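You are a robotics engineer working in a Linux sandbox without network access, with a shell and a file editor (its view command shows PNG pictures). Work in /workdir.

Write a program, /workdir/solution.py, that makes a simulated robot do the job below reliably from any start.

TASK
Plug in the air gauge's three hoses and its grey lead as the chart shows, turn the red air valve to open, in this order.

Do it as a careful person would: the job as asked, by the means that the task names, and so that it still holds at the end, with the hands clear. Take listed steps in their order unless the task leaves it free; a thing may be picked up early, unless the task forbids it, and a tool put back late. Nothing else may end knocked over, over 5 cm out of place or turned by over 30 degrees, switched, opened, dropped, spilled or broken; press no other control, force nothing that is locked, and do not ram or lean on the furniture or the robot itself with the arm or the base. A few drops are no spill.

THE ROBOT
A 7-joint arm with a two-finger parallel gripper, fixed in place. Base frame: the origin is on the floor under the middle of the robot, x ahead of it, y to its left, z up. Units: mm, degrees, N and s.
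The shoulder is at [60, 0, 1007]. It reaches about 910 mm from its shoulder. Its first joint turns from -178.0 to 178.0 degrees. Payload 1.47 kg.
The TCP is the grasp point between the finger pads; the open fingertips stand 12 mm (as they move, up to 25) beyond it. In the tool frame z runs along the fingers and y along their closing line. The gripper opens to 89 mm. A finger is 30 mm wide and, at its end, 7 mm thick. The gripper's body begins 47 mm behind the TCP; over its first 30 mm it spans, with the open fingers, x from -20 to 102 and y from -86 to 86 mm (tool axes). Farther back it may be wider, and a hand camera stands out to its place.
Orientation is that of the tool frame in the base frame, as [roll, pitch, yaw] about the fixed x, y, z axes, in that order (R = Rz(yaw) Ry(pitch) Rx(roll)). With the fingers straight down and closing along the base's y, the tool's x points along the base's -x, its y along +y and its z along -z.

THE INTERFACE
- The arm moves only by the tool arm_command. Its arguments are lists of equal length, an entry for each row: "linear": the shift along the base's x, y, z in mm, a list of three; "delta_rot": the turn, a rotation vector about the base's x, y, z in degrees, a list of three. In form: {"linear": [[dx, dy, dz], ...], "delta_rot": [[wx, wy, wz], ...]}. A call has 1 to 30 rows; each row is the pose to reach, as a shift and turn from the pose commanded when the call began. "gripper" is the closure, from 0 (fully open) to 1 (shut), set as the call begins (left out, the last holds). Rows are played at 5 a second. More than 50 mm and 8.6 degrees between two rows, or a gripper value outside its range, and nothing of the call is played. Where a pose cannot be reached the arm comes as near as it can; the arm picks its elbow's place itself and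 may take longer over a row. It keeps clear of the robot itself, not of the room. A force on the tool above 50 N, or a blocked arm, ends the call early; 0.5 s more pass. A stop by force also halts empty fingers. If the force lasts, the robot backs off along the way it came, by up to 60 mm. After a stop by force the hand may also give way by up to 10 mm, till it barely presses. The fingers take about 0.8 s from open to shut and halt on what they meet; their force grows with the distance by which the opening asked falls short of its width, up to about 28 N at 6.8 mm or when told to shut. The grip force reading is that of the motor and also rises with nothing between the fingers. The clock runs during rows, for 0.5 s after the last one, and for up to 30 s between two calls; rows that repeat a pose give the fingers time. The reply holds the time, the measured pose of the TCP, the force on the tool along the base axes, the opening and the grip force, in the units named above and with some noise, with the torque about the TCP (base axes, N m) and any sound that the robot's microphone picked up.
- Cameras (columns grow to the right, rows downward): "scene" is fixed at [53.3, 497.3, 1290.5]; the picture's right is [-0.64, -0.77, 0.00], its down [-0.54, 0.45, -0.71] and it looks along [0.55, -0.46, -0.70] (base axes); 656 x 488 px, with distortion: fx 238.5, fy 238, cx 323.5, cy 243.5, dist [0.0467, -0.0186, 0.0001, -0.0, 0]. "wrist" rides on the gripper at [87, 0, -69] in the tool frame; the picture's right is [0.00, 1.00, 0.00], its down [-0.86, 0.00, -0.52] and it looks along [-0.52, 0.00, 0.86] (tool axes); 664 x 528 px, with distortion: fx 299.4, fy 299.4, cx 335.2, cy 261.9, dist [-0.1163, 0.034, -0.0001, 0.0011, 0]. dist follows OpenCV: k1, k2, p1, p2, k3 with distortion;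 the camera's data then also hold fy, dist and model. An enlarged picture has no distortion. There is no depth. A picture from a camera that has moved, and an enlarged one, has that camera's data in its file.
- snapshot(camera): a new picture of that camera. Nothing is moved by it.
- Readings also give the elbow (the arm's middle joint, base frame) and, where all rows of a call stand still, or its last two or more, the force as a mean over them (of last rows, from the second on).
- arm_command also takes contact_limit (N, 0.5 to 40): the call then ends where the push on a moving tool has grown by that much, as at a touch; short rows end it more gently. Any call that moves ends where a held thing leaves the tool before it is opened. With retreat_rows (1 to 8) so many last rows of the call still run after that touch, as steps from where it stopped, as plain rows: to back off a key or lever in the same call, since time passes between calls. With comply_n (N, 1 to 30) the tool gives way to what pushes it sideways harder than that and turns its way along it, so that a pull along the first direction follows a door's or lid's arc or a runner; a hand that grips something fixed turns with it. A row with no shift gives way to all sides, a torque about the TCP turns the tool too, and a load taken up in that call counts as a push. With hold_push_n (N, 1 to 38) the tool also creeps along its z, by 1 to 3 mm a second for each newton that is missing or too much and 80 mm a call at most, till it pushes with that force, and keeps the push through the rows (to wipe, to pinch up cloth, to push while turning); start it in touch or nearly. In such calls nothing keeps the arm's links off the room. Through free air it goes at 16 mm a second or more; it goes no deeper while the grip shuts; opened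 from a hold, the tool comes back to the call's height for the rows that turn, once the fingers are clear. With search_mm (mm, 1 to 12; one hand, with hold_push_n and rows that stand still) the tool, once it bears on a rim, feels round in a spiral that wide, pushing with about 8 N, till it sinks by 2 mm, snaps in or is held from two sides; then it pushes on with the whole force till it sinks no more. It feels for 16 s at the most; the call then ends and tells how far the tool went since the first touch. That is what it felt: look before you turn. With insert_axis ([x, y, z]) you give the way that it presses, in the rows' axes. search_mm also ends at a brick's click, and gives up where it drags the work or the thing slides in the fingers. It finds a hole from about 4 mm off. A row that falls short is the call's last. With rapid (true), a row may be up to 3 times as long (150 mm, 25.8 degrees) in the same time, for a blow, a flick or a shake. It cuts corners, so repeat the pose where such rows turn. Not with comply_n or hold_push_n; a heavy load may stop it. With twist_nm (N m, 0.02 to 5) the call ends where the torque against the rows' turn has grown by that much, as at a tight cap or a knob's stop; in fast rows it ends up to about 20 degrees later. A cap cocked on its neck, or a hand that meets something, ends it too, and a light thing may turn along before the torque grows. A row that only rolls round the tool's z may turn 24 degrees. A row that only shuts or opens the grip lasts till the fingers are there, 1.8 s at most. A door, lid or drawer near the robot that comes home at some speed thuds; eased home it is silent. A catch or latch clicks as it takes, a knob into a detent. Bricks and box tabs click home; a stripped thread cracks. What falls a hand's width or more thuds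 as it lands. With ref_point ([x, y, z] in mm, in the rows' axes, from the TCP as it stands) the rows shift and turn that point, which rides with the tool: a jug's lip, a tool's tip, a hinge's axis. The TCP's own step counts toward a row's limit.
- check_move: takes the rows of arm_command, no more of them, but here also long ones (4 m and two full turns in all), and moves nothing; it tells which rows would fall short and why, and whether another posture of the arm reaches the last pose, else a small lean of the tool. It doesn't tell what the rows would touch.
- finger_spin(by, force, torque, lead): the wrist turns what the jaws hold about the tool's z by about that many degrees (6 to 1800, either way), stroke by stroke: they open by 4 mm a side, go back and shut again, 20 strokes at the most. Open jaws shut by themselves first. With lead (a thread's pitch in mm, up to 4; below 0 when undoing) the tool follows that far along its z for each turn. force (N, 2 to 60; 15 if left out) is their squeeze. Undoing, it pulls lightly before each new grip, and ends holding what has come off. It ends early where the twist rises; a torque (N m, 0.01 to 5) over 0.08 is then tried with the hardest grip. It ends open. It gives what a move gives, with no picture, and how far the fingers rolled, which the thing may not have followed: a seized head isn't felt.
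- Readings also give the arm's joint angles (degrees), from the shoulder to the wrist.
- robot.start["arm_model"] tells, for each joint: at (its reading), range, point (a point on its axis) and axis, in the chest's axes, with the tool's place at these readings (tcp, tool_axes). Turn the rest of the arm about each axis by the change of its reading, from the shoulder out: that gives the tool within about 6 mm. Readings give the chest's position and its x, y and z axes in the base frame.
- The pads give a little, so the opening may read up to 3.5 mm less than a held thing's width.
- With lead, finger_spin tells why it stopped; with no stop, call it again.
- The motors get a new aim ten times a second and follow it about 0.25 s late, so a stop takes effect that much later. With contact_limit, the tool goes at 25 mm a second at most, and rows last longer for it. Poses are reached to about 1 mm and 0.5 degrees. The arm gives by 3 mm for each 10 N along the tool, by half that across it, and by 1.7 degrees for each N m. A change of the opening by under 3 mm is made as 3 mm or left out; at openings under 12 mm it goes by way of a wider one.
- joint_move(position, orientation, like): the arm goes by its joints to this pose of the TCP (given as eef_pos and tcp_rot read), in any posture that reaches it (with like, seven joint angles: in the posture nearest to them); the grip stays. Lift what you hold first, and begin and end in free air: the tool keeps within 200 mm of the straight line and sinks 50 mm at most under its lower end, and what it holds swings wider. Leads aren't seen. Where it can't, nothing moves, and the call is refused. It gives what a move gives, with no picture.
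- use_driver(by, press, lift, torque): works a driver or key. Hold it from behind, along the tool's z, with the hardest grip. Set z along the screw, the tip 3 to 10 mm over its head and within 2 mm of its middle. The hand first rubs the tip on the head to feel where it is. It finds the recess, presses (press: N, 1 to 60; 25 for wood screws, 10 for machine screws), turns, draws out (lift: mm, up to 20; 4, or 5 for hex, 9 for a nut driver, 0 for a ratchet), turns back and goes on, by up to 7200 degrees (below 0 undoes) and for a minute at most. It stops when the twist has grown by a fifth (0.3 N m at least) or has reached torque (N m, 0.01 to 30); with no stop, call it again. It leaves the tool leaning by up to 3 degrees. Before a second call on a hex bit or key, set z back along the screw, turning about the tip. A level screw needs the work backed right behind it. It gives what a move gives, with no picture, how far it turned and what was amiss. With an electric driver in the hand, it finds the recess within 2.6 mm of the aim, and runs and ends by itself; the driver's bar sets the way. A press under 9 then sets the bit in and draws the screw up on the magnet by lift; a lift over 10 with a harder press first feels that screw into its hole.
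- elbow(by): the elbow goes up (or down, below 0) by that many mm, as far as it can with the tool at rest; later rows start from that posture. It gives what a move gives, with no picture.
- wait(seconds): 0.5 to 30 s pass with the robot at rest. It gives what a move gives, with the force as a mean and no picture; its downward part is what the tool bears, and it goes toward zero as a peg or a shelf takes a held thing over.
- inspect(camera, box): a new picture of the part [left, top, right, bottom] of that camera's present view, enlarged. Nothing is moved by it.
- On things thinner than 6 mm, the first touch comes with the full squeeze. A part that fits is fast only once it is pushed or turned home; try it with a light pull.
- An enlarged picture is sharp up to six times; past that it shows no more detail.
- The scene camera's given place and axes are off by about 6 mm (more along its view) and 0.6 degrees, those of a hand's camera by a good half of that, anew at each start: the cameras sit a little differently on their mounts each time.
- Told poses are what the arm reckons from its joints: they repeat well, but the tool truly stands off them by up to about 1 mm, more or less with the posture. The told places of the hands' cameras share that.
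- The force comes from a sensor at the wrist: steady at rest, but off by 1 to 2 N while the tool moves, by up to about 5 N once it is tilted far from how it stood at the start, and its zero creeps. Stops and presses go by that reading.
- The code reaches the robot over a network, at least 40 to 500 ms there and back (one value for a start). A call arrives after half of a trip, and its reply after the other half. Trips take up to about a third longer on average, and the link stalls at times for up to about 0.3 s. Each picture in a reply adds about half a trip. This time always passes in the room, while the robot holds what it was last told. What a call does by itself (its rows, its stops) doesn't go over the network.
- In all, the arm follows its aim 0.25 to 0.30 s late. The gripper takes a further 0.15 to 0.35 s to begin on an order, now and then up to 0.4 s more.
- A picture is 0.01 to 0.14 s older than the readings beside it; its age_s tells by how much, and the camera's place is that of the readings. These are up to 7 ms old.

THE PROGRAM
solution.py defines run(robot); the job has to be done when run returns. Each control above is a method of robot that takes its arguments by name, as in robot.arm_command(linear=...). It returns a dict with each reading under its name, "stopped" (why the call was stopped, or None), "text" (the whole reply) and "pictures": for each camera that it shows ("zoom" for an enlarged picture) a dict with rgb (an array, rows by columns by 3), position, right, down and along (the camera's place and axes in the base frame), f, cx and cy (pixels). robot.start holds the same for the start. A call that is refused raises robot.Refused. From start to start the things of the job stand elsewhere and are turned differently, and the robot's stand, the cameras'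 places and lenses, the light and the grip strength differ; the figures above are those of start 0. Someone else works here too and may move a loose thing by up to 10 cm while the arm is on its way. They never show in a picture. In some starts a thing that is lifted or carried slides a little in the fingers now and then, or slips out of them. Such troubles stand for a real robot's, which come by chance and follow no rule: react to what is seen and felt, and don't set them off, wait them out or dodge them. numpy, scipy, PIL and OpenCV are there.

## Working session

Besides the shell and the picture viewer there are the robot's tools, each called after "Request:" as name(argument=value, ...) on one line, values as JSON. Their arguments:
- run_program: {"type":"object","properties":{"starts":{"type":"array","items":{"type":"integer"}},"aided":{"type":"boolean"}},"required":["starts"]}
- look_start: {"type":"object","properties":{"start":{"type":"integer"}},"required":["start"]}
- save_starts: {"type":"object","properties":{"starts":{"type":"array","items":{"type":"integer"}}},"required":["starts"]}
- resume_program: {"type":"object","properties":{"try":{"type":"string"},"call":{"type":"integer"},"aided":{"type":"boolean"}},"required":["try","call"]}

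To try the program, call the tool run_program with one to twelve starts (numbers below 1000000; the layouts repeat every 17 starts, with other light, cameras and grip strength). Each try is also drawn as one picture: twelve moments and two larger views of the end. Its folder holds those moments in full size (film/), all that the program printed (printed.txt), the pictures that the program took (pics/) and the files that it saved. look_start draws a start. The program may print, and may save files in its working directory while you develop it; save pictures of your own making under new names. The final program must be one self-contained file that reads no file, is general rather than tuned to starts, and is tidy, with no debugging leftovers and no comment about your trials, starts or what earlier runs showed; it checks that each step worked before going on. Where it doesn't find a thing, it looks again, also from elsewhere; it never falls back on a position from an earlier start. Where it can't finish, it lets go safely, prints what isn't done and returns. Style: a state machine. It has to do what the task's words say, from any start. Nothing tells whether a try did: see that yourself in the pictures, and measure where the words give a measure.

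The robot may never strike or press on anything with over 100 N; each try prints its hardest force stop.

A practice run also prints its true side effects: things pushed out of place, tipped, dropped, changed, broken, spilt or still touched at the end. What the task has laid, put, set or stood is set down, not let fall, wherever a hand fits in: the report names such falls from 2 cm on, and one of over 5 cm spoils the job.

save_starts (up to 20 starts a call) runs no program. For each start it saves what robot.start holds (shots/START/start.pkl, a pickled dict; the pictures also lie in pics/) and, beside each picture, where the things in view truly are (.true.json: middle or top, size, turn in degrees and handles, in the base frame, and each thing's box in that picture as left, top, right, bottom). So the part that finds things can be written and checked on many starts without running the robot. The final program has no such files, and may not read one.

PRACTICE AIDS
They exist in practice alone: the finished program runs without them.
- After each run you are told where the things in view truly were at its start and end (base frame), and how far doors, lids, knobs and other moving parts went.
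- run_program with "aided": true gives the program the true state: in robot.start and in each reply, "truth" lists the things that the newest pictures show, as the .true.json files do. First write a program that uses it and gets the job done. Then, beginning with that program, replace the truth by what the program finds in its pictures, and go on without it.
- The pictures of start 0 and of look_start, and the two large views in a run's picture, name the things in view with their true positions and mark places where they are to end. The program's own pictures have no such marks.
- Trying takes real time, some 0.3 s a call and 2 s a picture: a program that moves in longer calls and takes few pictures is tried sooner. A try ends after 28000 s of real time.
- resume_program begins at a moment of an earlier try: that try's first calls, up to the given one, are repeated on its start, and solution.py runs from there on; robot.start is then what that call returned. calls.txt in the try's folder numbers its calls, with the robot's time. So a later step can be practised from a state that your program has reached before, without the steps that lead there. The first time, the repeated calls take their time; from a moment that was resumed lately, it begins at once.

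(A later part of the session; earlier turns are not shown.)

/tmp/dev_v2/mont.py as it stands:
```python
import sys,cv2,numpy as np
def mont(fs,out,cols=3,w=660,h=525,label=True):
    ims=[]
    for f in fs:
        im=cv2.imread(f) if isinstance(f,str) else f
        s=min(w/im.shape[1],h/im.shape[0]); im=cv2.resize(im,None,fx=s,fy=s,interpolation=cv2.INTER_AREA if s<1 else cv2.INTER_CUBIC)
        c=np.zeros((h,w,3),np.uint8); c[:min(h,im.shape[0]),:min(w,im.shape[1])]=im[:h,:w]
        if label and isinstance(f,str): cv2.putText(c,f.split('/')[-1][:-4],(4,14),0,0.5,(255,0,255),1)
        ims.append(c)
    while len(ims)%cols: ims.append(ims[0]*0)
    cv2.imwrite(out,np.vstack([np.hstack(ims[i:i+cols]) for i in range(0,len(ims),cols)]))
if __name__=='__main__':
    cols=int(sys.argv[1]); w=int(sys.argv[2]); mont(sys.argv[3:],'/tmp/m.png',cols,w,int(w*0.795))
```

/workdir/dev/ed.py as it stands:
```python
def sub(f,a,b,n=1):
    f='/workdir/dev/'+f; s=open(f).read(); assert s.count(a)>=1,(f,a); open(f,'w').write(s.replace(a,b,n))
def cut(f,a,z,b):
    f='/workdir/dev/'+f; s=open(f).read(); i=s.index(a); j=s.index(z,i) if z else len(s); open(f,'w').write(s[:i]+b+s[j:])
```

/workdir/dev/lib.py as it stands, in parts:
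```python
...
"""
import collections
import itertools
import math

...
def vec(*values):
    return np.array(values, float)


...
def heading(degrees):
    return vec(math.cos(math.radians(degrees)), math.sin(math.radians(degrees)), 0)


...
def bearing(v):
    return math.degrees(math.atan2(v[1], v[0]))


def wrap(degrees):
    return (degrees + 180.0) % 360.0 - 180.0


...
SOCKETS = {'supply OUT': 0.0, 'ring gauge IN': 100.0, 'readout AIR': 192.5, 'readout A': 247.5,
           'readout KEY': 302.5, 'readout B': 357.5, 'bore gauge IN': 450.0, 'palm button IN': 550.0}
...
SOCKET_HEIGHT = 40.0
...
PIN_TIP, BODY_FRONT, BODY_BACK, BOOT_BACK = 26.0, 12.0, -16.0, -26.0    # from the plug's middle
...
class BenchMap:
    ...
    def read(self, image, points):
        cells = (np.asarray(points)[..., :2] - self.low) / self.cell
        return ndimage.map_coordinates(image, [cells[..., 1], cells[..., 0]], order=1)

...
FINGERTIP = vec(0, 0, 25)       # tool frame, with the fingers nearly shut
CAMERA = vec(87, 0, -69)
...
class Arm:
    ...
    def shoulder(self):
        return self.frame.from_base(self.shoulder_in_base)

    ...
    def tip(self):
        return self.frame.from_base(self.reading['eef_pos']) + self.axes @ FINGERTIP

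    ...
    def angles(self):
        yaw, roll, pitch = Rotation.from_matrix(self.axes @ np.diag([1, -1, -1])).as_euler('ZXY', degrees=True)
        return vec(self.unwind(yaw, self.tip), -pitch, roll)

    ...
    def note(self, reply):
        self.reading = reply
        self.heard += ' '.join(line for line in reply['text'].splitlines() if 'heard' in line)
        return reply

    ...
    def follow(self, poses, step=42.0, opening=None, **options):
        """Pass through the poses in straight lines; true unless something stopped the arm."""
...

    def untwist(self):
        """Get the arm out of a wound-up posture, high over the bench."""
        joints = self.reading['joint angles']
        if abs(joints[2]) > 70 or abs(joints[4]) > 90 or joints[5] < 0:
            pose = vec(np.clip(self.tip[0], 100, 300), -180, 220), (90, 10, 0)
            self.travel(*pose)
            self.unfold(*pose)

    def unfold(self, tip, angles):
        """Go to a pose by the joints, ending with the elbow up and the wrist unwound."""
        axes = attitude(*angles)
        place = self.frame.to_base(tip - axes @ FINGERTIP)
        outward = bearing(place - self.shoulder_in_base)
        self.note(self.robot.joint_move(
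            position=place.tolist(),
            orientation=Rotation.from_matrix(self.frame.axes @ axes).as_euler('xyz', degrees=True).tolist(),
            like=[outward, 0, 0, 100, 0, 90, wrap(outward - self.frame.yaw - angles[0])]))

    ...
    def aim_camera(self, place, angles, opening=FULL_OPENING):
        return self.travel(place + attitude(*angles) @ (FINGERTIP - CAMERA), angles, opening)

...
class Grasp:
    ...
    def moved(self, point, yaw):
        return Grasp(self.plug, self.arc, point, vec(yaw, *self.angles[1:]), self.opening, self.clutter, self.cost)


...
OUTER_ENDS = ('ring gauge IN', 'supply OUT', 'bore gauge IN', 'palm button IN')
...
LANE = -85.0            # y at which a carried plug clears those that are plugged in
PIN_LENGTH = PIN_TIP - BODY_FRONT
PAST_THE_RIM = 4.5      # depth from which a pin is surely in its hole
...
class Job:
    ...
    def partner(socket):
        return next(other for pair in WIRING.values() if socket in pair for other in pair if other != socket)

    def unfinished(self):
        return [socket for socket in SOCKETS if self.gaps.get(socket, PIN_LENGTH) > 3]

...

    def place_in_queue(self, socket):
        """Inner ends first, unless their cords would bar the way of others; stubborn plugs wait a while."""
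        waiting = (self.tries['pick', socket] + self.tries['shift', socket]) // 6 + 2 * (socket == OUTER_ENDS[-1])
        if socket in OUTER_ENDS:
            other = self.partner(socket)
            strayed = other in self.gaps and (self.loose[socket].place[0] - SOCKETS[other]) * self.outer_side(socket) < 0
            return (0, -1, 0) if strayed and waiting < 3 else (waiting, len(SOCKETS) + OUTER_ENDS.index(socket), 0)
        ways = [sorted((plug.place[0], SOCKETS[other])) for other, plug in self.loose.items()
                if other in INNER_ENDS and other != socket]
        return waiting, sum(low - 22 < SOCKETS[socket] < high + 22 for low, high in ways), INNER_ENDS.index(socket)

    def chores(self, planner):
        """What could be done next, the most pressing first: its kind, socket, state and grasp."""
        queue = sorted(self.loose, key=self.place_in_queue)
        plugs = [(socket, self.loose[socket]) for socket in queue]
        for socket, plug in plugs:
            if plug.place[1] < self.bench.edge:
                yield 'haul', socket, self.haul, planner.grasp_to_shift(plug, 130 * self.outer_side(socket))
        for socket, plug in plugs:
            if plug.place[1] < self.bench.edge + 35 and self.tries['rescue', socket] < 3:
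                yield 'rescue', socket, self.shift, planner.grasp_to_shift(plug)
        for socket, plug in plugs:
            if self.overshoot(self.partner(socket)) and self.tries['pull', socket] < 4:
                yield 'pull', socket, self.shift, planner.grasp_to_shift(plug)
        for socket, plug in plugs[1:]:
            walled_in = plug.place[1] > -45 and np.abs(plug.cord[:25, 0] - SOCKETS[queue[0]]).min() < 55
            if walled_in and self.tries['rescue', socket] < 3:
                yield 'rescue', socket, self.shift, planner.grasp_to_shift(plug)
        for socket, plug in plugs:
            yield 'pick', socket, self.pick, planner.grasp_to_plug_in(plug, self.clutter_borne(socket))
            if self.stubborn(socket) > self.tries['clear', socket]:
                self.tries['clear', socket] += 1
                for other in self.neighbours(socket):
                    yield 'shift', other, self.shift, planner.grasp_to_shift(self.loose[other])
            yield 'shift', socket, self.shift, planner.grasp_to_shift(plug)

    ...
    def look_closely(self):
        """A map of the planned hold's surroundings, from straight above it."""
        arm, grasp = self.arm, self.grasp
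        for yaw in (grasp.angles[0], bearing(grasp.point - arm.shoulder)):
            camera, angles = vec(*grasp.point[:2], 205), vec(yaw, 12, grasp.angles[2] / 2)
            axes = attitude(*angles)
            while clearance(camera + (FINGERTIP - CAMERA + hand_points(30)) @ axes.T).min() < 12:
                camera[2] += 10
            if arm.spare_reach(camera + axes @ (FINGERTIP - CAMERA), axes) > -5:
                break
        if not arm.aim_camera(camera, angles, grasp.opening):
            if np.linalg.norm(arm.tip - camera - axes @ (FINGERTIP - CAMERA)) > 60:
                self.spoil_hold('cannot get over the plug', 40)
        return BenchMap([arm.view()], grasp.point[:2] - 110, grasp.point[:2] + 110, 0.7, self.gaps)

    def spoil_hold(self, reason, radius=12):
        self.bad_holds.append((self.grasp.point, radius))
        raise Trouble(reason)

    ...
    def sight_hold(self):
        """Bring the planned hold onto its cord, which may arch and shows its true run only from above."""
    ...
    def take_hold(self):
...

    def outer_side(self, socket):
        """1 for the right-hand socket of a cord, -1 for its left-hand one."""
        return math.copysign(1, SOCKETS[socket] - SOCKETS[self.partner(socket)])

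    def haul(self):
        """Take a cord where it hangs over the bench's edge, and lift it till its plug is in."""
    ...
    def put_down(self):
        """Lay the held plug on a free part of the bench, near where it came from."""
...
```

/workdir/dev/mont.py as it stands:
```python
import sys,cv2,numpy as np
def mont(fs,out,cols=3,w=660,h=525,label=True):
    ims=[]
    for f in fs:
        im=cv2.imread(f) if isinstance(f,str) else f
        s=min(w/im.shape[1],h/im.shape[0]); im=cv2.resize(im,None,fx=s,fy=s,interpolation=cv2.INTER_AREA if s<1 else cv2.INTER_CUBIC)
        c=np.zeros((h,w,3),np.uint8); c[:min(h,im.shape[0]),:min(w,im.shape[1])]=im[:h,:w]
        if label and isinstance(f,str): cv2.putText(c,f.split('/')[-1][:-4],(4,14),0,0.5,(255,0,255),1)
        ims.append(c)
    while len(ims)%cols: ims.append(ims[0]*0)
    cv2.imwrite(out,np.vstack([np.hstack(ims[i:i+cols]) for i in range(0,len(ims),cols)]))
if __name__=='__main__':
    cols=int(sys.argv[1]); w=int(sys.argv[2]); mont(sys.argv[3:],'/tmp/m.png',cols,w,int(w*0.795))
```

```bash
cd /workdir && ls runs/023_start22 | head -20; for r in 019 020 021 022 023 024 025 026; do echo "--- $r"; grep -n -m1 -A9 "== haul" runs/${r}_start22/log.txt | cut -c1-150 | tail -4; grep -m1 -A3 "== lay_in" runs/${r}_start22/log.txt | cut -c1-150; done; tail -25 dev/x_res_haul.py
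```

```text
calls.txt
data.pkl
film
film.png
log.txt
map01.png
map02.png
map03.png
map04.png
pics
printed.txt
s00.png
s01.png
s02.png
s03.png
s04.png
s05.png
solution.py
--- 019
18-  #22 t258 [519.6 -132.0 74.9] [188.2 -0.2 -0.2] F [-1.1 0.5 -0.5] w 3.5  J [16 41 -23 83 18 59 -154] 
19-  #23 t259 [541.0 -109.9 42.4] [188.1 0.2 0.1] F [-1.9 0.1 -0.5] w 3.5  J [13 51 -21 71 18 62 -153] 
20-== set_down
21-  #24 t260 [541.4 -110.1 32.4] [188.2 0.2 0.1] F [-1.4 0.4 -0.6] w 3.5  J [13 52 -20 72 18 60 -153] 
--- 020
17-  #22 t253 [333.5 -228.5 95.6] [87.6 0.2 -0.1] F [0.4 -0.5 -0.1] w 3.5  J [44 3 -37 133 3 44 -38] 
18-  #24 t255 [373.9 -182.4 158.8] [117.8 0.2 0.0] F [0.1 -0.1 -0.6] w 3.5  J [40 9 -34 115 6 57 -71] 
19-  #26 t258 [412.4 -156.9 171.1] [157.8 0.1 -0.3] F [-0.4 -0.1 -1.2] w 3.8  J [34 17 -32 103 10 62 -115] 
20-  #28 t260 [481.2 -157.9 128.6] [188.0 -0.0 -0.2] F [-0.6 0.2 -1.4] w 3.8  J [21 29 -25 94 14 61 -152] 
--- 021
17-  #22 t253 [333.6 -228.4 95.9] [86.9 0.1 0.0] F [0.1 -0.2 -0.7] w 3.5  J [44 3 -37 133 3 44 -37] 
18-  #24 t255 [373.7 -182.1 158.6] [117.0 0.1 0.2] F [0.5 -0.1 -0.6] w 3.5  J [40 10 -34 115 7 58 -70] 
19-  #26 t258 [412.0 -157.0 169.9] [157.9 0.1 -0.4] F [-0.3 -0.1 -1.4] w 3.5  J [33 17 -31 103 10 62 -115] 
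20-  #28 t260 [480.4 -158.4 128.3] [188.1 0.2 0.2] F [-0.6 0.4 -1.5] w 3.5  J [21 29 -25 93 13 61 -152] 
--- 022
17-  #22 t258 [309.6 -204.1 149.1] [87.8 -0.2 0.2] F [0.3 1.7 -3.3] w 3.8  J [48 -2 -36 128 -1 54 -31] 
18-  #24 t263 [319.9 -129.3 211.9] [87.8 -0.3 0.2] F [0.9 1.7 -6.5] w 3.8  J [47 9 -34 106 6 67 -32] stopped in row 3: the force on the tool changed b
19-  #26 t267 [321.1 -129.0 202.8] [189.9 -0.2 0.1] F [3.9 4.7 -10.9] w 3.8  J [37 9 -23 107 4 65 -132] 
20-  #28 t270 [445.6 -112.2 139.7] [190.0 0.4 0.0] F [-0.4 -0.6 0.2] w 3.8  J [26 30 -26 89 14 64 -148] 
--- 023
17-  #22 t253 [302.2 -244.7 0.2] [86.1 0.1 0.0] F [-0.1 0.0 -0.1] w 3.5  J [44 14 -33 142 16 27 -44] 
18-  #23 t261 [306.1 -182.7 149.8] [86.1 0.1 0.0] F [0.0 -0.2 -0.8] w 3.5  J [47 2 -34 124 1 54 -29] 
19-  #25 t266 [312.0 -103.5 217.5] [86.0 -0.5 0.0] F [1.1 0.1 -6.4] w 3.8  J [46 13 -31 100 7 69 -29] stopped in row 3: the force on the tool changed 
20-  #27 t270 [190.1 -92.0 36.7] [86.0 0.7 0.3] F [-0.0 -0.3 0.0] w 3.8  J [52 20 -22 122 12 39 -20] 
--- 024
17-  #22 t252 [302.7 -244.6 0.2] [85.7 -0.0 0.0] F [0.2 0.1 -0.3] w 3.5  J [44 14 -32 142 16 27 -43] 
18-  #23 t260 [324.3 -186.8 154.1] [85.7 -0.0 0.0] F [-0.2 0.1 -1.2] w 3.5  J [45 3 -34 123 2 55 -31] 
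19-  #25 t265 [351.4 -117.1 218.8] [85.8 -0.5 0.1] F [-0.0 1.5 -6.1] w 3.8  J [42 15 -32 98 8 70 -34] stopped in row 3: the force on the tool changed 
20-  #27 t269 [308.8 -103.6 194.6] [-9.4 0.4 -0.3] F [0.1 -0.1 -0.7] w 3.5  J [56 15 -42 104 11 66 64] 
--- 025
17-  #22 t258 [324.4 -186.9 153.0] [88.1 -0.1 0.0] F [-0.1 0.2 -0.6] w 3.5  J [46 3 -35 123 2 55 -34] 
18-  #24 t263 [350.8 -119.4 217.2] [88.1 -0.3 0.0] F [0.1 1.0 -6.3] w 3.8  J [42 14 -33 99 8 69 -36] stopped in row 3: the force on the tool changed b
19-  #26 t267 [396.2 -101.3 192.9] [190.1 0.3 0.1] F [-0.1 -0.2 -0.2] w 3.5  J [26 22 -20 91 8 69 -140] 
20-  #28 t269 [479.2 -101.5 135.2] [190.1 0.1 -0.1] F [0.1 -0.4 0.2] w 3.8  J [17 36 -19 80 12 66 -148] 
--- 026
17-  #23 t254 [302.8 -247.6 0.2] [-93.9 0.4 0.3] F [0.0 -0.1 1.0] w 18.5  J [21 11 -11 143 4 26 145] stopped in row 11: the force on the tool changed 
18-  #24 t256 [302.7 -247.5 0.2] [-93.9 0.1 -0.1] F [0.1 0.1 0.4] w 3.5  J [20 11 -11 143 5 26 144] 
19-  #25 t264 [324.6 -189.0 156.0] [-93.9 0.1 -0.1] F [0.5 0.2 -0.2] w 3.5  J [22 2 -10 123 0 56 149] 
20-  #27 t269 [351.4 -117.2 222.4] [-93.9 0.2 -0.1] F [-0.0 1.6 -5.6] w 3.5  J [22 13 -10 98 2 70 150] stopped in row 3: the force on the tool changed
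== lay_in
  #29 t274 [393.1 -108.2 197.4] [40.0 -0.3 0.2] F [0.5 -0.2 -0.1] w 3.5  J [7 20 3 92 -1 68 15] 
  #31 t276 [449.5 -122.7 138.4] [39.9 0.1 0.2] F [0.5 -0.1 0.2] w 3.5  J [3 26 2 92 -1 61 10] 
  #33 t279 [491.4 -136.9 34.6] [40.3 0.2 -0.3] F [0.4 0.0 0.5] w 3.5  J [0 38 1 92 -1 50 6] 

_KEEP={'arm_model': {'at': [52.67, -8.54, 0.42, 96.73, 0.05, 91.78, -126.92], 'range': [[-175.0, 175.0], [-116.0, 118.0], [-175.0, 175.0], [-3.0, 181.0], [-175.0, 175.0], [-95.0, 178.0], [-175.0, 175.0]], 'point': [[60.0, 0.0, 0.0], [60.0, 0.0, 0.0], [33.6, -34.6, 289.8], [64.8, 6.9, 297.5], [268.9, 278.7, 385.8], [268.9, 278.7, 385.8], [314.6, 339.5, 288.9]], 'axis': [[0.0, 0.0, 1.0], [-0.7952, 0.6064, 0.0], [-0.09, -0.1181, 0.9889], [-0.7995, 0.6007, -0.0011], [0.6003, 0.7991, 0.0316], [-0.7995, 0.6006, -0.0002], [0.0004, 0.0002, -1.0]], 'slides': [False, False, False, False, False, False, False], 'tcp': [314.6, 339.5, 139.1], 'tool_axes': [[-1.0, -0.0001, -0.0004], [-0.0001, 1.0, 0.0002], [0.0004, 0.0002, -1.0]]}, 'chest position': [-0.2, 0.0, 1007.0], 'chest axes': [[1.0, 0.0, 0.0], [0.0, 1.0, 0.0], [0.0, 0.0, 1.0]]}
_run=run
def run(robot):
    robot.start.update({k:v for k,v in _KEEP.items() if k not in robot.start})
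    robot.start['pictures']=robot.snapshot(camera='wrist')['pictures']
    _run(robot)
def RESUME(job):
    job.arm.frame=Frame([417.0564842048324, 452.4831229588696, 739.4229456429575],-44.697839090092074); job.arm.mount=np.array([-4.7938121452201665, 2.811403792856905, -1.698170730798358, 0.16227879961255706, 0.1339158279685107, -0.4178516668774402]); job.surveyed=job.touched=True
    DOIT(job)
def DOIT(job):
    a=job.arm; n=[0]
    def shot():
        im=a.robot.inspect(camera='scene',box=[380,260,656,488])['pictures']['zoom']['rgb']; cv2.imwrite('s%02d.png'%n[0],im[...,::-1]); n[0]+=1
    job.look(); st=job.choose(); f=a.follow
    def follow(path,**k):
        if not('contact_limit' in k or k.get('step')==14): return f(path,**k)
        for p in path: f([p],**k); shot()
        return True
    a.follow=follow
    st=st(); st=st(); st=st(); shot(); st=st(); shot(); a.follow=f
    global MOST_ROUNDS; MOST_ROUNDS=2; job.find_bench=lambda: job.look; job.find_bench.__name__="x"; job.run(); shot()
```

```bash
cd /workdir && grep -n -A28 "    def haul" runs/024_start22/solution.py | cut -c1-150; cd runs/024_start22; python3 ../../dev/mont.py 3 500 s0*.png
```

```text
1444:    def haul(self):
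1445-        """Lift a cord that hangs over the bench's edge till its plug is in, and lay it along the bench."""
1446-        arm, lane, arc, other = self.arm, self.bench.edge + 160, self.grasp.arc, self.partner(self.socket)
1447-        root = vec(*self.plug.cord[-1, :2], SOCKET_HEIGHT * (other in self.gaps))
1448-        self.take_hold()
1449-        start, angles = arm.tip, arm.angles
1450-        scope = math.sqrt(max((0.95 * np.linalg.norm(start - root)) ** 2 - (lane - root[1]) ** 2, 80 ** 2))
1451-        rise = min(scope, arc + 80 - root[2], 240 - root[2])
1452-        leeway = math.sqrt(scope ** 2 - rise ** 2)
1453-        top = vec(root[0] + np.clip(start[0] - root[0], -leeway, leeway), lane, root[2] + rise)
1454-        arm.follow([(start + (top - start) * (0.4, 0.4, 0.65), angles), (top, angles)], contact_limit=7.0)
1455-        top, side = arm.tip, math.copysign(1, SOCKETS[self.socket] - SOCKETS[other])
1456-        end = vec(top[0], lane, 35)
1457-        if top[2] < arc + 45:       # the plug rests on the bench, and will trail behind the hand
1458-            side, end[0] = -side, root[0] - 0.9 * side * scope
1459-        turning = wrap(90 - 80 * side - bearing(self.plug.cord[round(arc / CORD_STEP) - 3] - start))
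1460-        outward = bearing(end - arm.shoulder)
1461-        turned = vec(np.clip(angles[0] + turning, outward - 145, outward + 145), 0, 0)
1462-        arm.follow([(top + (end - top) * part, turned) for part in ((0.25, 1, 0.14), (0.7, 1, 0.45), 1)], step=14)
1463-        return self.set_down
1464-
1465-    def put_down(self):
1466-        """Lay the held plug on a free part of the bench, near where it came from."""
1467-        arm = self.arm
1468-        if abs(self.from_home()[0]) < 10 and self.depth() > -20:
1469-            self.leave_socket()
1470-        move, turning = self.better_place()
1471-        angles = vec(self.grasp.angles[0] + turning, np.clip(self.hold.angles[1], 5, 15), 0)
1472-        self.hold = None
```

View /tmp/m.png

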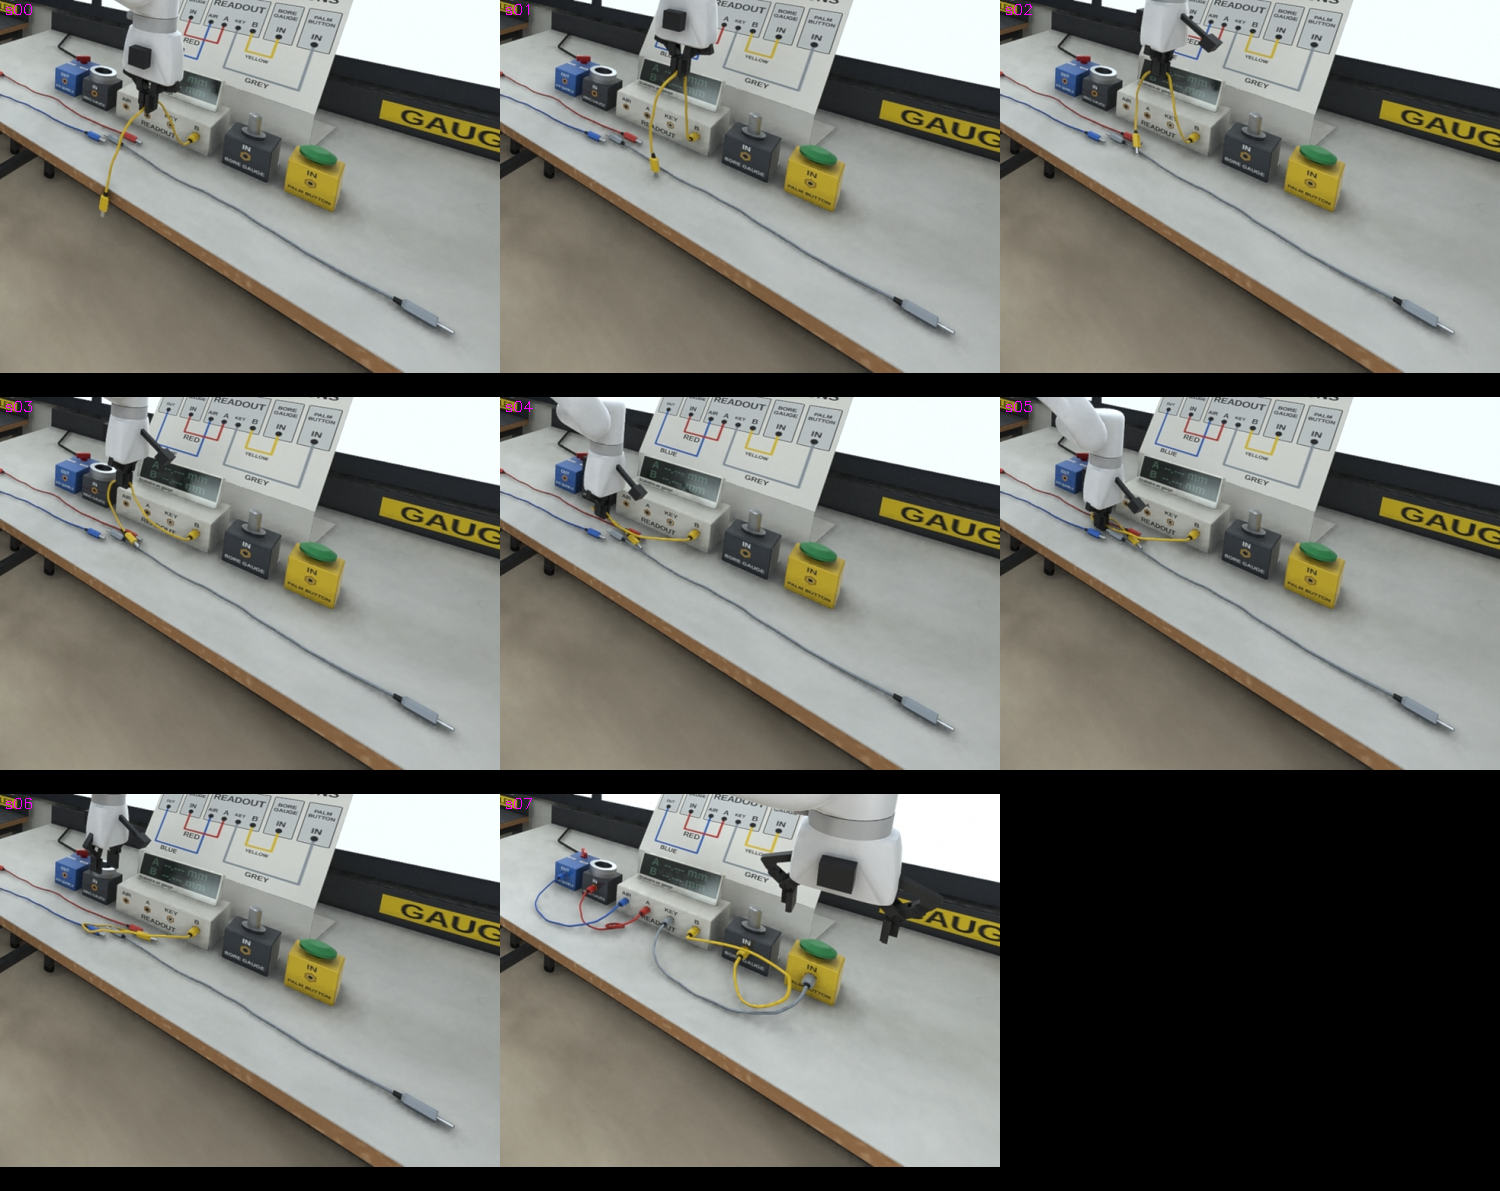

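```bash
cd /workdir && python3 - <<'E'
import sys; sys.path.insert(0,'dev')
from ed import *
cut('p5_arm.py','    def untwist(self):','    def unfold(','''    def untwist(self):
        """Get the arm out of a wound-up posture, high up where its upper arm stands upright; true if it had to."""
        joints = self.reading['joint angles']
        if abs(joints[0]) < 140 and abs(joints[2]) < 70 and abs(joints[4]) < 90 and joints[5] > 0:
            return False
        outward = bearing(vec(250, 0, 0) - self.shoulder)
        pose = vec(*self.shoulder[:2], 300) + 420 * heading(outward), (outward, 0, 0)
        self.follow([(vec(*self.tip[:2], max(self.tip[2], 220)), self.angles), pose])
        self.note(self.robot.elbow(by=200))
        with contextlib.suppress(self.robot.Refused):
            self.unfold(*pose)
        return True

''')
sub('p1_geom.py','import collections\n','import collections\nimport contextlib\n')
sub('p7_job.py','''        if not arm.aim_camera(camera, angles, grasp.opening):
            if np.linalg.norm(arm.tip - camera - axes @ (FINGERTIP - CAMERA)) > 60:
                self.spoil_hold('cannot get over the plug', 40)
''','''        if not arm.aim_camera(camera, angles, grasp.opening) and arm.untwist():
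            arm.aim_camera(camera, angles, grasp.opening)
        if np.linalg.norm(arm.tip - camera - axes @ (FINGERTIP - CAMERA)) > 60:
            self.spoil_hold('cannot get over the plug', 40)
''')
cut('p7_job.py','    def outer_side(self, socket):','    def put_down(self):','''    def tether(self):
        """Where a hauled cord is rooted, and how far from there the hand can go along the middle of the bench."""
        root = vec(*self.plug.cord[-1, :2], SOCKET_HEIGHT * (self.partner(self.socket) in self.gaps))
        length, across = 0.95 * np.linalg.norm(self.grasp.point - root), self.bench.edge + HAUL_IN - root[1]
        return root, math.sqrt(max(length ** 2 - across ** 2, 80 ** 2))

    def haul(self):
        """Take a cord where it hangs over the bench's edge, and lift it till its plug is in."""
        arm, arc = self.arm, self.grasp.arc
        self.sight_hold()
        point, yaw = self.grasp.point, self.grasp.angles[0]
        slope = heading(yaw)[1]
        if arc and abs(slope) > 0.6:
            along = np.clip((self.bench.edge + 13 - point[1]) / slope, -30, 30)
            self.grasp = self.grasp.moved(point + along * heading(yaw), yaw)
        self.take_hold()
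        start, angles, (root, scope) = arm.tip, arm.angles, self.tether()
        rise = min(scope, arc + 80 - root[2], 240 - root[2])
        leeway = math.sqrt(scope ** 2 - rise ** 2)
        top = vec(root[0] + np.clip(start[0] - root[0], -leeway, leeway), self.bench.edge + HAUL_IN, root[2] + rise)
        arm.follow([(start + (top - start) * (0.4, 0.4, 0.65), angles), (top, angles)], contact_limit=7.0)
        return self.lay_in

    def lay_in(self):
        """Lay a hauled cord along the bench; if its plug has landed, in a hairpin bend that leaves it there."""
        arm, top, (root, scope) = self.arm, self.arm.tip, self.tether()
        side = -self.outer_side(self.socket)
        landed = top[2] < self.grasp.arc + 45
        end = vec(root[0] + 0.9 * side * scope if landed else top[0], self.bench.edge + HAUL_IN, 35)
        to_the_plug = self.grasp.angles[0] + 180 * (heading(self.grasp.angles[0])[1] > 0)
        yaw, outward = arm.angles[0] + wrap(90 - 80 * side - to_the_plug), bearing(end - arm.shoulder)
        turned = vec(np.clip(yaw, outward - 148, outward + 148), 0, 0)
        arm.follow([(top + (end - top) * part, turned) for part in ((0.25, 1, 0.14), (0.7, 1, 0.45), 1)], step=14)
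        return self.set_down

''')
sub('p7_job.py','''    def unfinished(self):''','''    def outer_side(self, socket):
        """1 for the right-hand socket of a cord, -1 for its left-hand one."""
        return math.copysign(1, SOCKETS[socket] - SOCKETS[self.partner(socket)])

    def unfinished(self):''')
sub('p7_job.py','130 * self.outer_side(socket)','-100 * self.outer_side(socket)')
sub('p7_job.py',"PIN_LENGTH = PIN_TIP","HAUL_IN = 160.0         # how far from the bench's edge a hanging cord is brought\nPIN_LENGTH = PIN_TIP")
sub('p7_job.py','''            other = self.partner(socket)
            strayed = other in self.gaps and (self.loose[socket].place[0] - SOCKETS[other]) * self.outer_side(socket) < 0
            return (0, -1, 0) if strayed and waiting < 3 else (waiting, len(SOCKETS) + OUTER_ENDS.index(socket), 0)
''','''            if self.has_strayed(socket) and waiting < 3:
                return 0, -1, 0
            return waiting, len(SOCKETS) + OUTER_ENDS.index(socket), 0
''')
sub('p7_job.py','''    def place_in_queue(self''','''    def has_strayed(self, socket):
        """Whether the plug for this socket lies beyond its cord's plugged end, where other cords would fence it in."""
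        other = self.partner(socket)
        return other in self.gaps and (self.loose[socket].place[0] - SOCKETS[other]) * self.outer_side(socket) < 0

    def place_in_queue(self''')
E
dev/build.sh dbg.py x_full.py; awk 'length>120' dev/lib.py; python3 -c "import ast;ast.parse(open('solution.py').read())"; grep -h -o "J \[[-0-9]* " runs/02[4-6]*/log.txt | sort | uniq -c | sort -k3 | tail -3; cat dev/p4z_inhand.py
```

```text
      1 J [85 
      1 J [89 
      4 J [9 

# ---------------------------------------------------------------- the plug in the fingers

def plug_edges(colour):
    """Points on a plug's edges in its own axes, with the edges' directions and the normals
    of the faces that meet there; the last array marks those that roll with the hexagon."""
    ahead, edges = vec(1, 0, 0), []

    def out(degrees):
        return vec(0, math.cos(math.radians(degrees)), math.sin(math.radians(degrees)))

    def line(start, end, count, normals=(UP, UP), rolls=False):
        a, b = (along * ahead + radius * out(degrees) for along, radius, degrees in (start, end))
        edges.extend((a + (b - a) * (k + 0.5) / count, b - a, *normals, rolls) for k in range(count))

    def arc(along, radius, degrees):
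        edges.extend((along * ahead + radius * out(d), out(d + 90), UP, UP, False) for d in degrees)

    for d in range(0, 360, 60):
        side = out(d + 30)
        line((-14, 8.5, d), (10, 8.5, d), 8, (out(d - 30), side), True)
        for along, radius, count, normal in ((BODY_FRONT, 7.6, 3, ahead), (11, 8.5, 3, side),
                                             (-14.8, 8.5, 3, side), (-17.4, 6.8, 5, side - 0.4 * ahead)):
            line((along, radius, d), (along, radius, d + 60), count, (normal, normal), True)
    pin = 2.9 if colour == 'grey' else 4.1
    for d in (0, 180):
        line((14, pin, d), (23, pin, d), 7)
        line((-21, 4.2, d), (BOOT_BACK, 3.5, d), 3)
    arc(BODY_FRONT, pin, range(30, 151, 20))
    arc(PIN_TIP - 1.2, pin, range(30, 151, 20))
    arc(PIN_TIP, pin - 1.2, range(230, 311, 20))
    arc(BOOT_BACK, 3.5, range(30, 151, 15))
    return [np.array(column) for column in zip(*edges)]


class EdgeFit:
    """Scores poses of a held plug by the edges in an enlarged wrist picture.  A pose is the
    middle in the tool's axes from the fingertips, the tool pitch at which the plug is level,
    its skew and its roll."""

    def __init__(self, view, tip, axes, colour):
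        self.edges = plug_edges(colour)
        self.image = np.log(view.rgb.astype(np.float32) + 12)
        self.eye = axes.T @ (view.place - tip)
        self.lens = axes.T @ view.axes @ np.array([[view.focal[0], 0, 0], [0, view.focal[1], 0], [*view.centre, 1]])
        self.pixel = view.focal[0] / 1240
        self.tensor = None

    def sharpen(self, sigma):
        """Measure the picture's edges at this scale, each against the strongest near it."""
        sigma *= self.pixel
        smooth = blur(self.image, sigma)
        du, dv = cv2.Sobel(smooth, -1, 1, 0) * sigma / 8, cv2.Sobel(smooth, -1, 0, 1) * sigma / 8
        tensor = np.stack([(du * du).sum(2), (du * dv).sum(2), (dv * dv).sum(2)], -1)
        size = 2 * round(1.5 * sigma) + 1
        strongest = blur(cv2.dilate(np.sqrt(tensor[..., 0] + tensor[..., 2]), np.ones((size, size), np.uint8)), sigma)
        self.tensor = tensor / (strongest[..., None] + 0.04) ** 2

    def scores(self, poses):
        points, ways, first, second, rolls = self.edges
        level = np.diag([1, -1, -1]) @ Rotation.from_euler('YZ', poses[:, 3:5], degrees=True).as_matrix()
        rolled = level @ Rotation.from_euler('x', poses[:, 5:], degrees=True).as_matrix()

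        def placed(vectors):
            return np.where(rolls[:, None], vectors @ rolled.transpose(0, 2, 1), vectors @ level.transpose(0, 2, 1))

        offsets = placed(points)
        sight = poses[:, None, :3] + offsets - self.eye
        facing = np.minimum((placed(first) * sight).sum(-1), (placed(second) * sight).sum(-1))
        _, across, up = np.moveaxis(offsets @ level, -1, 0)
        behind_pin = rolls * (up < 0) * (1 - ramp(np.abs(across), 4, 5))
        in_pads = (sight[..., 0] + self.eye[0] < 15) * ramp(np.abs(across), 7.6, 8.2)
        shown = ramp(-facing, 0, 22) * (1 - behind_pin) * (1 - in_pads)
        seen, step = sight @ self.lens, placed(ways) @ self.lens
        pixels = seen[..., :2] / seen[..., 2:]
        u, v = np.moveaxis(step[..., :2] - pixels * step[..., 2:], -1, 0)
        uu, uv, vv = np.moveaxis(cv2.remap(self.tensor, pixels.astype(np.float32), None, cv2.INTER_LINEAR), -1, 0)
        strength = np.sqrt(np.maximum(uu * v * v - 2 * uv * u * v + vv * u * u, 0) / (u * u + v * v))
        return (shown * strength).sum(1) / shown.sum(1)

    def best(self, middle, pitch):
        """The pose that fits best near this guess, and its score."""
        deeper = (middle - self.eye) / np.linalg.norm(middle - self.eye)
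        moves = np.eye(6)
        moves[:3, :3] = np.cross((0, 1, 0), deeper), deeper, (0, 1, 0)
        self.sharpen(6.0)
        poses = []
        for roll in range(-30, 30, 12):
            trials = np.r_[middle, pitch, 0, 0] + grid(np.arange(-11, 11.1, 1), (-5, 0, 5), np.arange(-2.4, 2.5, 1.2),
                                                       np.arange(-14, 22, 7), (0,), (roll,)) @ moves
            poses.extend(trials[np.argsort(-self.scores(trials))[:3]])
        poses = np.array(poses)
        scatter = np.random.default_rng(0).normal(size=(9, 40, 6)) * (0.4, 1.5, 0.3, 2.5, 1.0, 5.0) @ moves
        for sigma, spread, keep in ((4.0, 1.2, 6), (2.5, 0.9, 2), (1.8, 0.5, 1), (1.4, 0.25, 1)):
            self.sharpen(sigma)
            for k, steps in enumerate(scatter):
                trials = poses[:, None] + np.r_[steps, -steps] * spread * 0.92 ** k
                scores = self.scores(trials.reshape(-1, 6)).reshape(len(poses), -1)
                poses = np.take_along_axis(trials, np.argsort(-scores)[:, :7, None], 1).mean(1)
            poses = poses[np.argsort(-self.scores(poses))[:keep]]
        return poses[0], float(self.scores(poses)[0])
```

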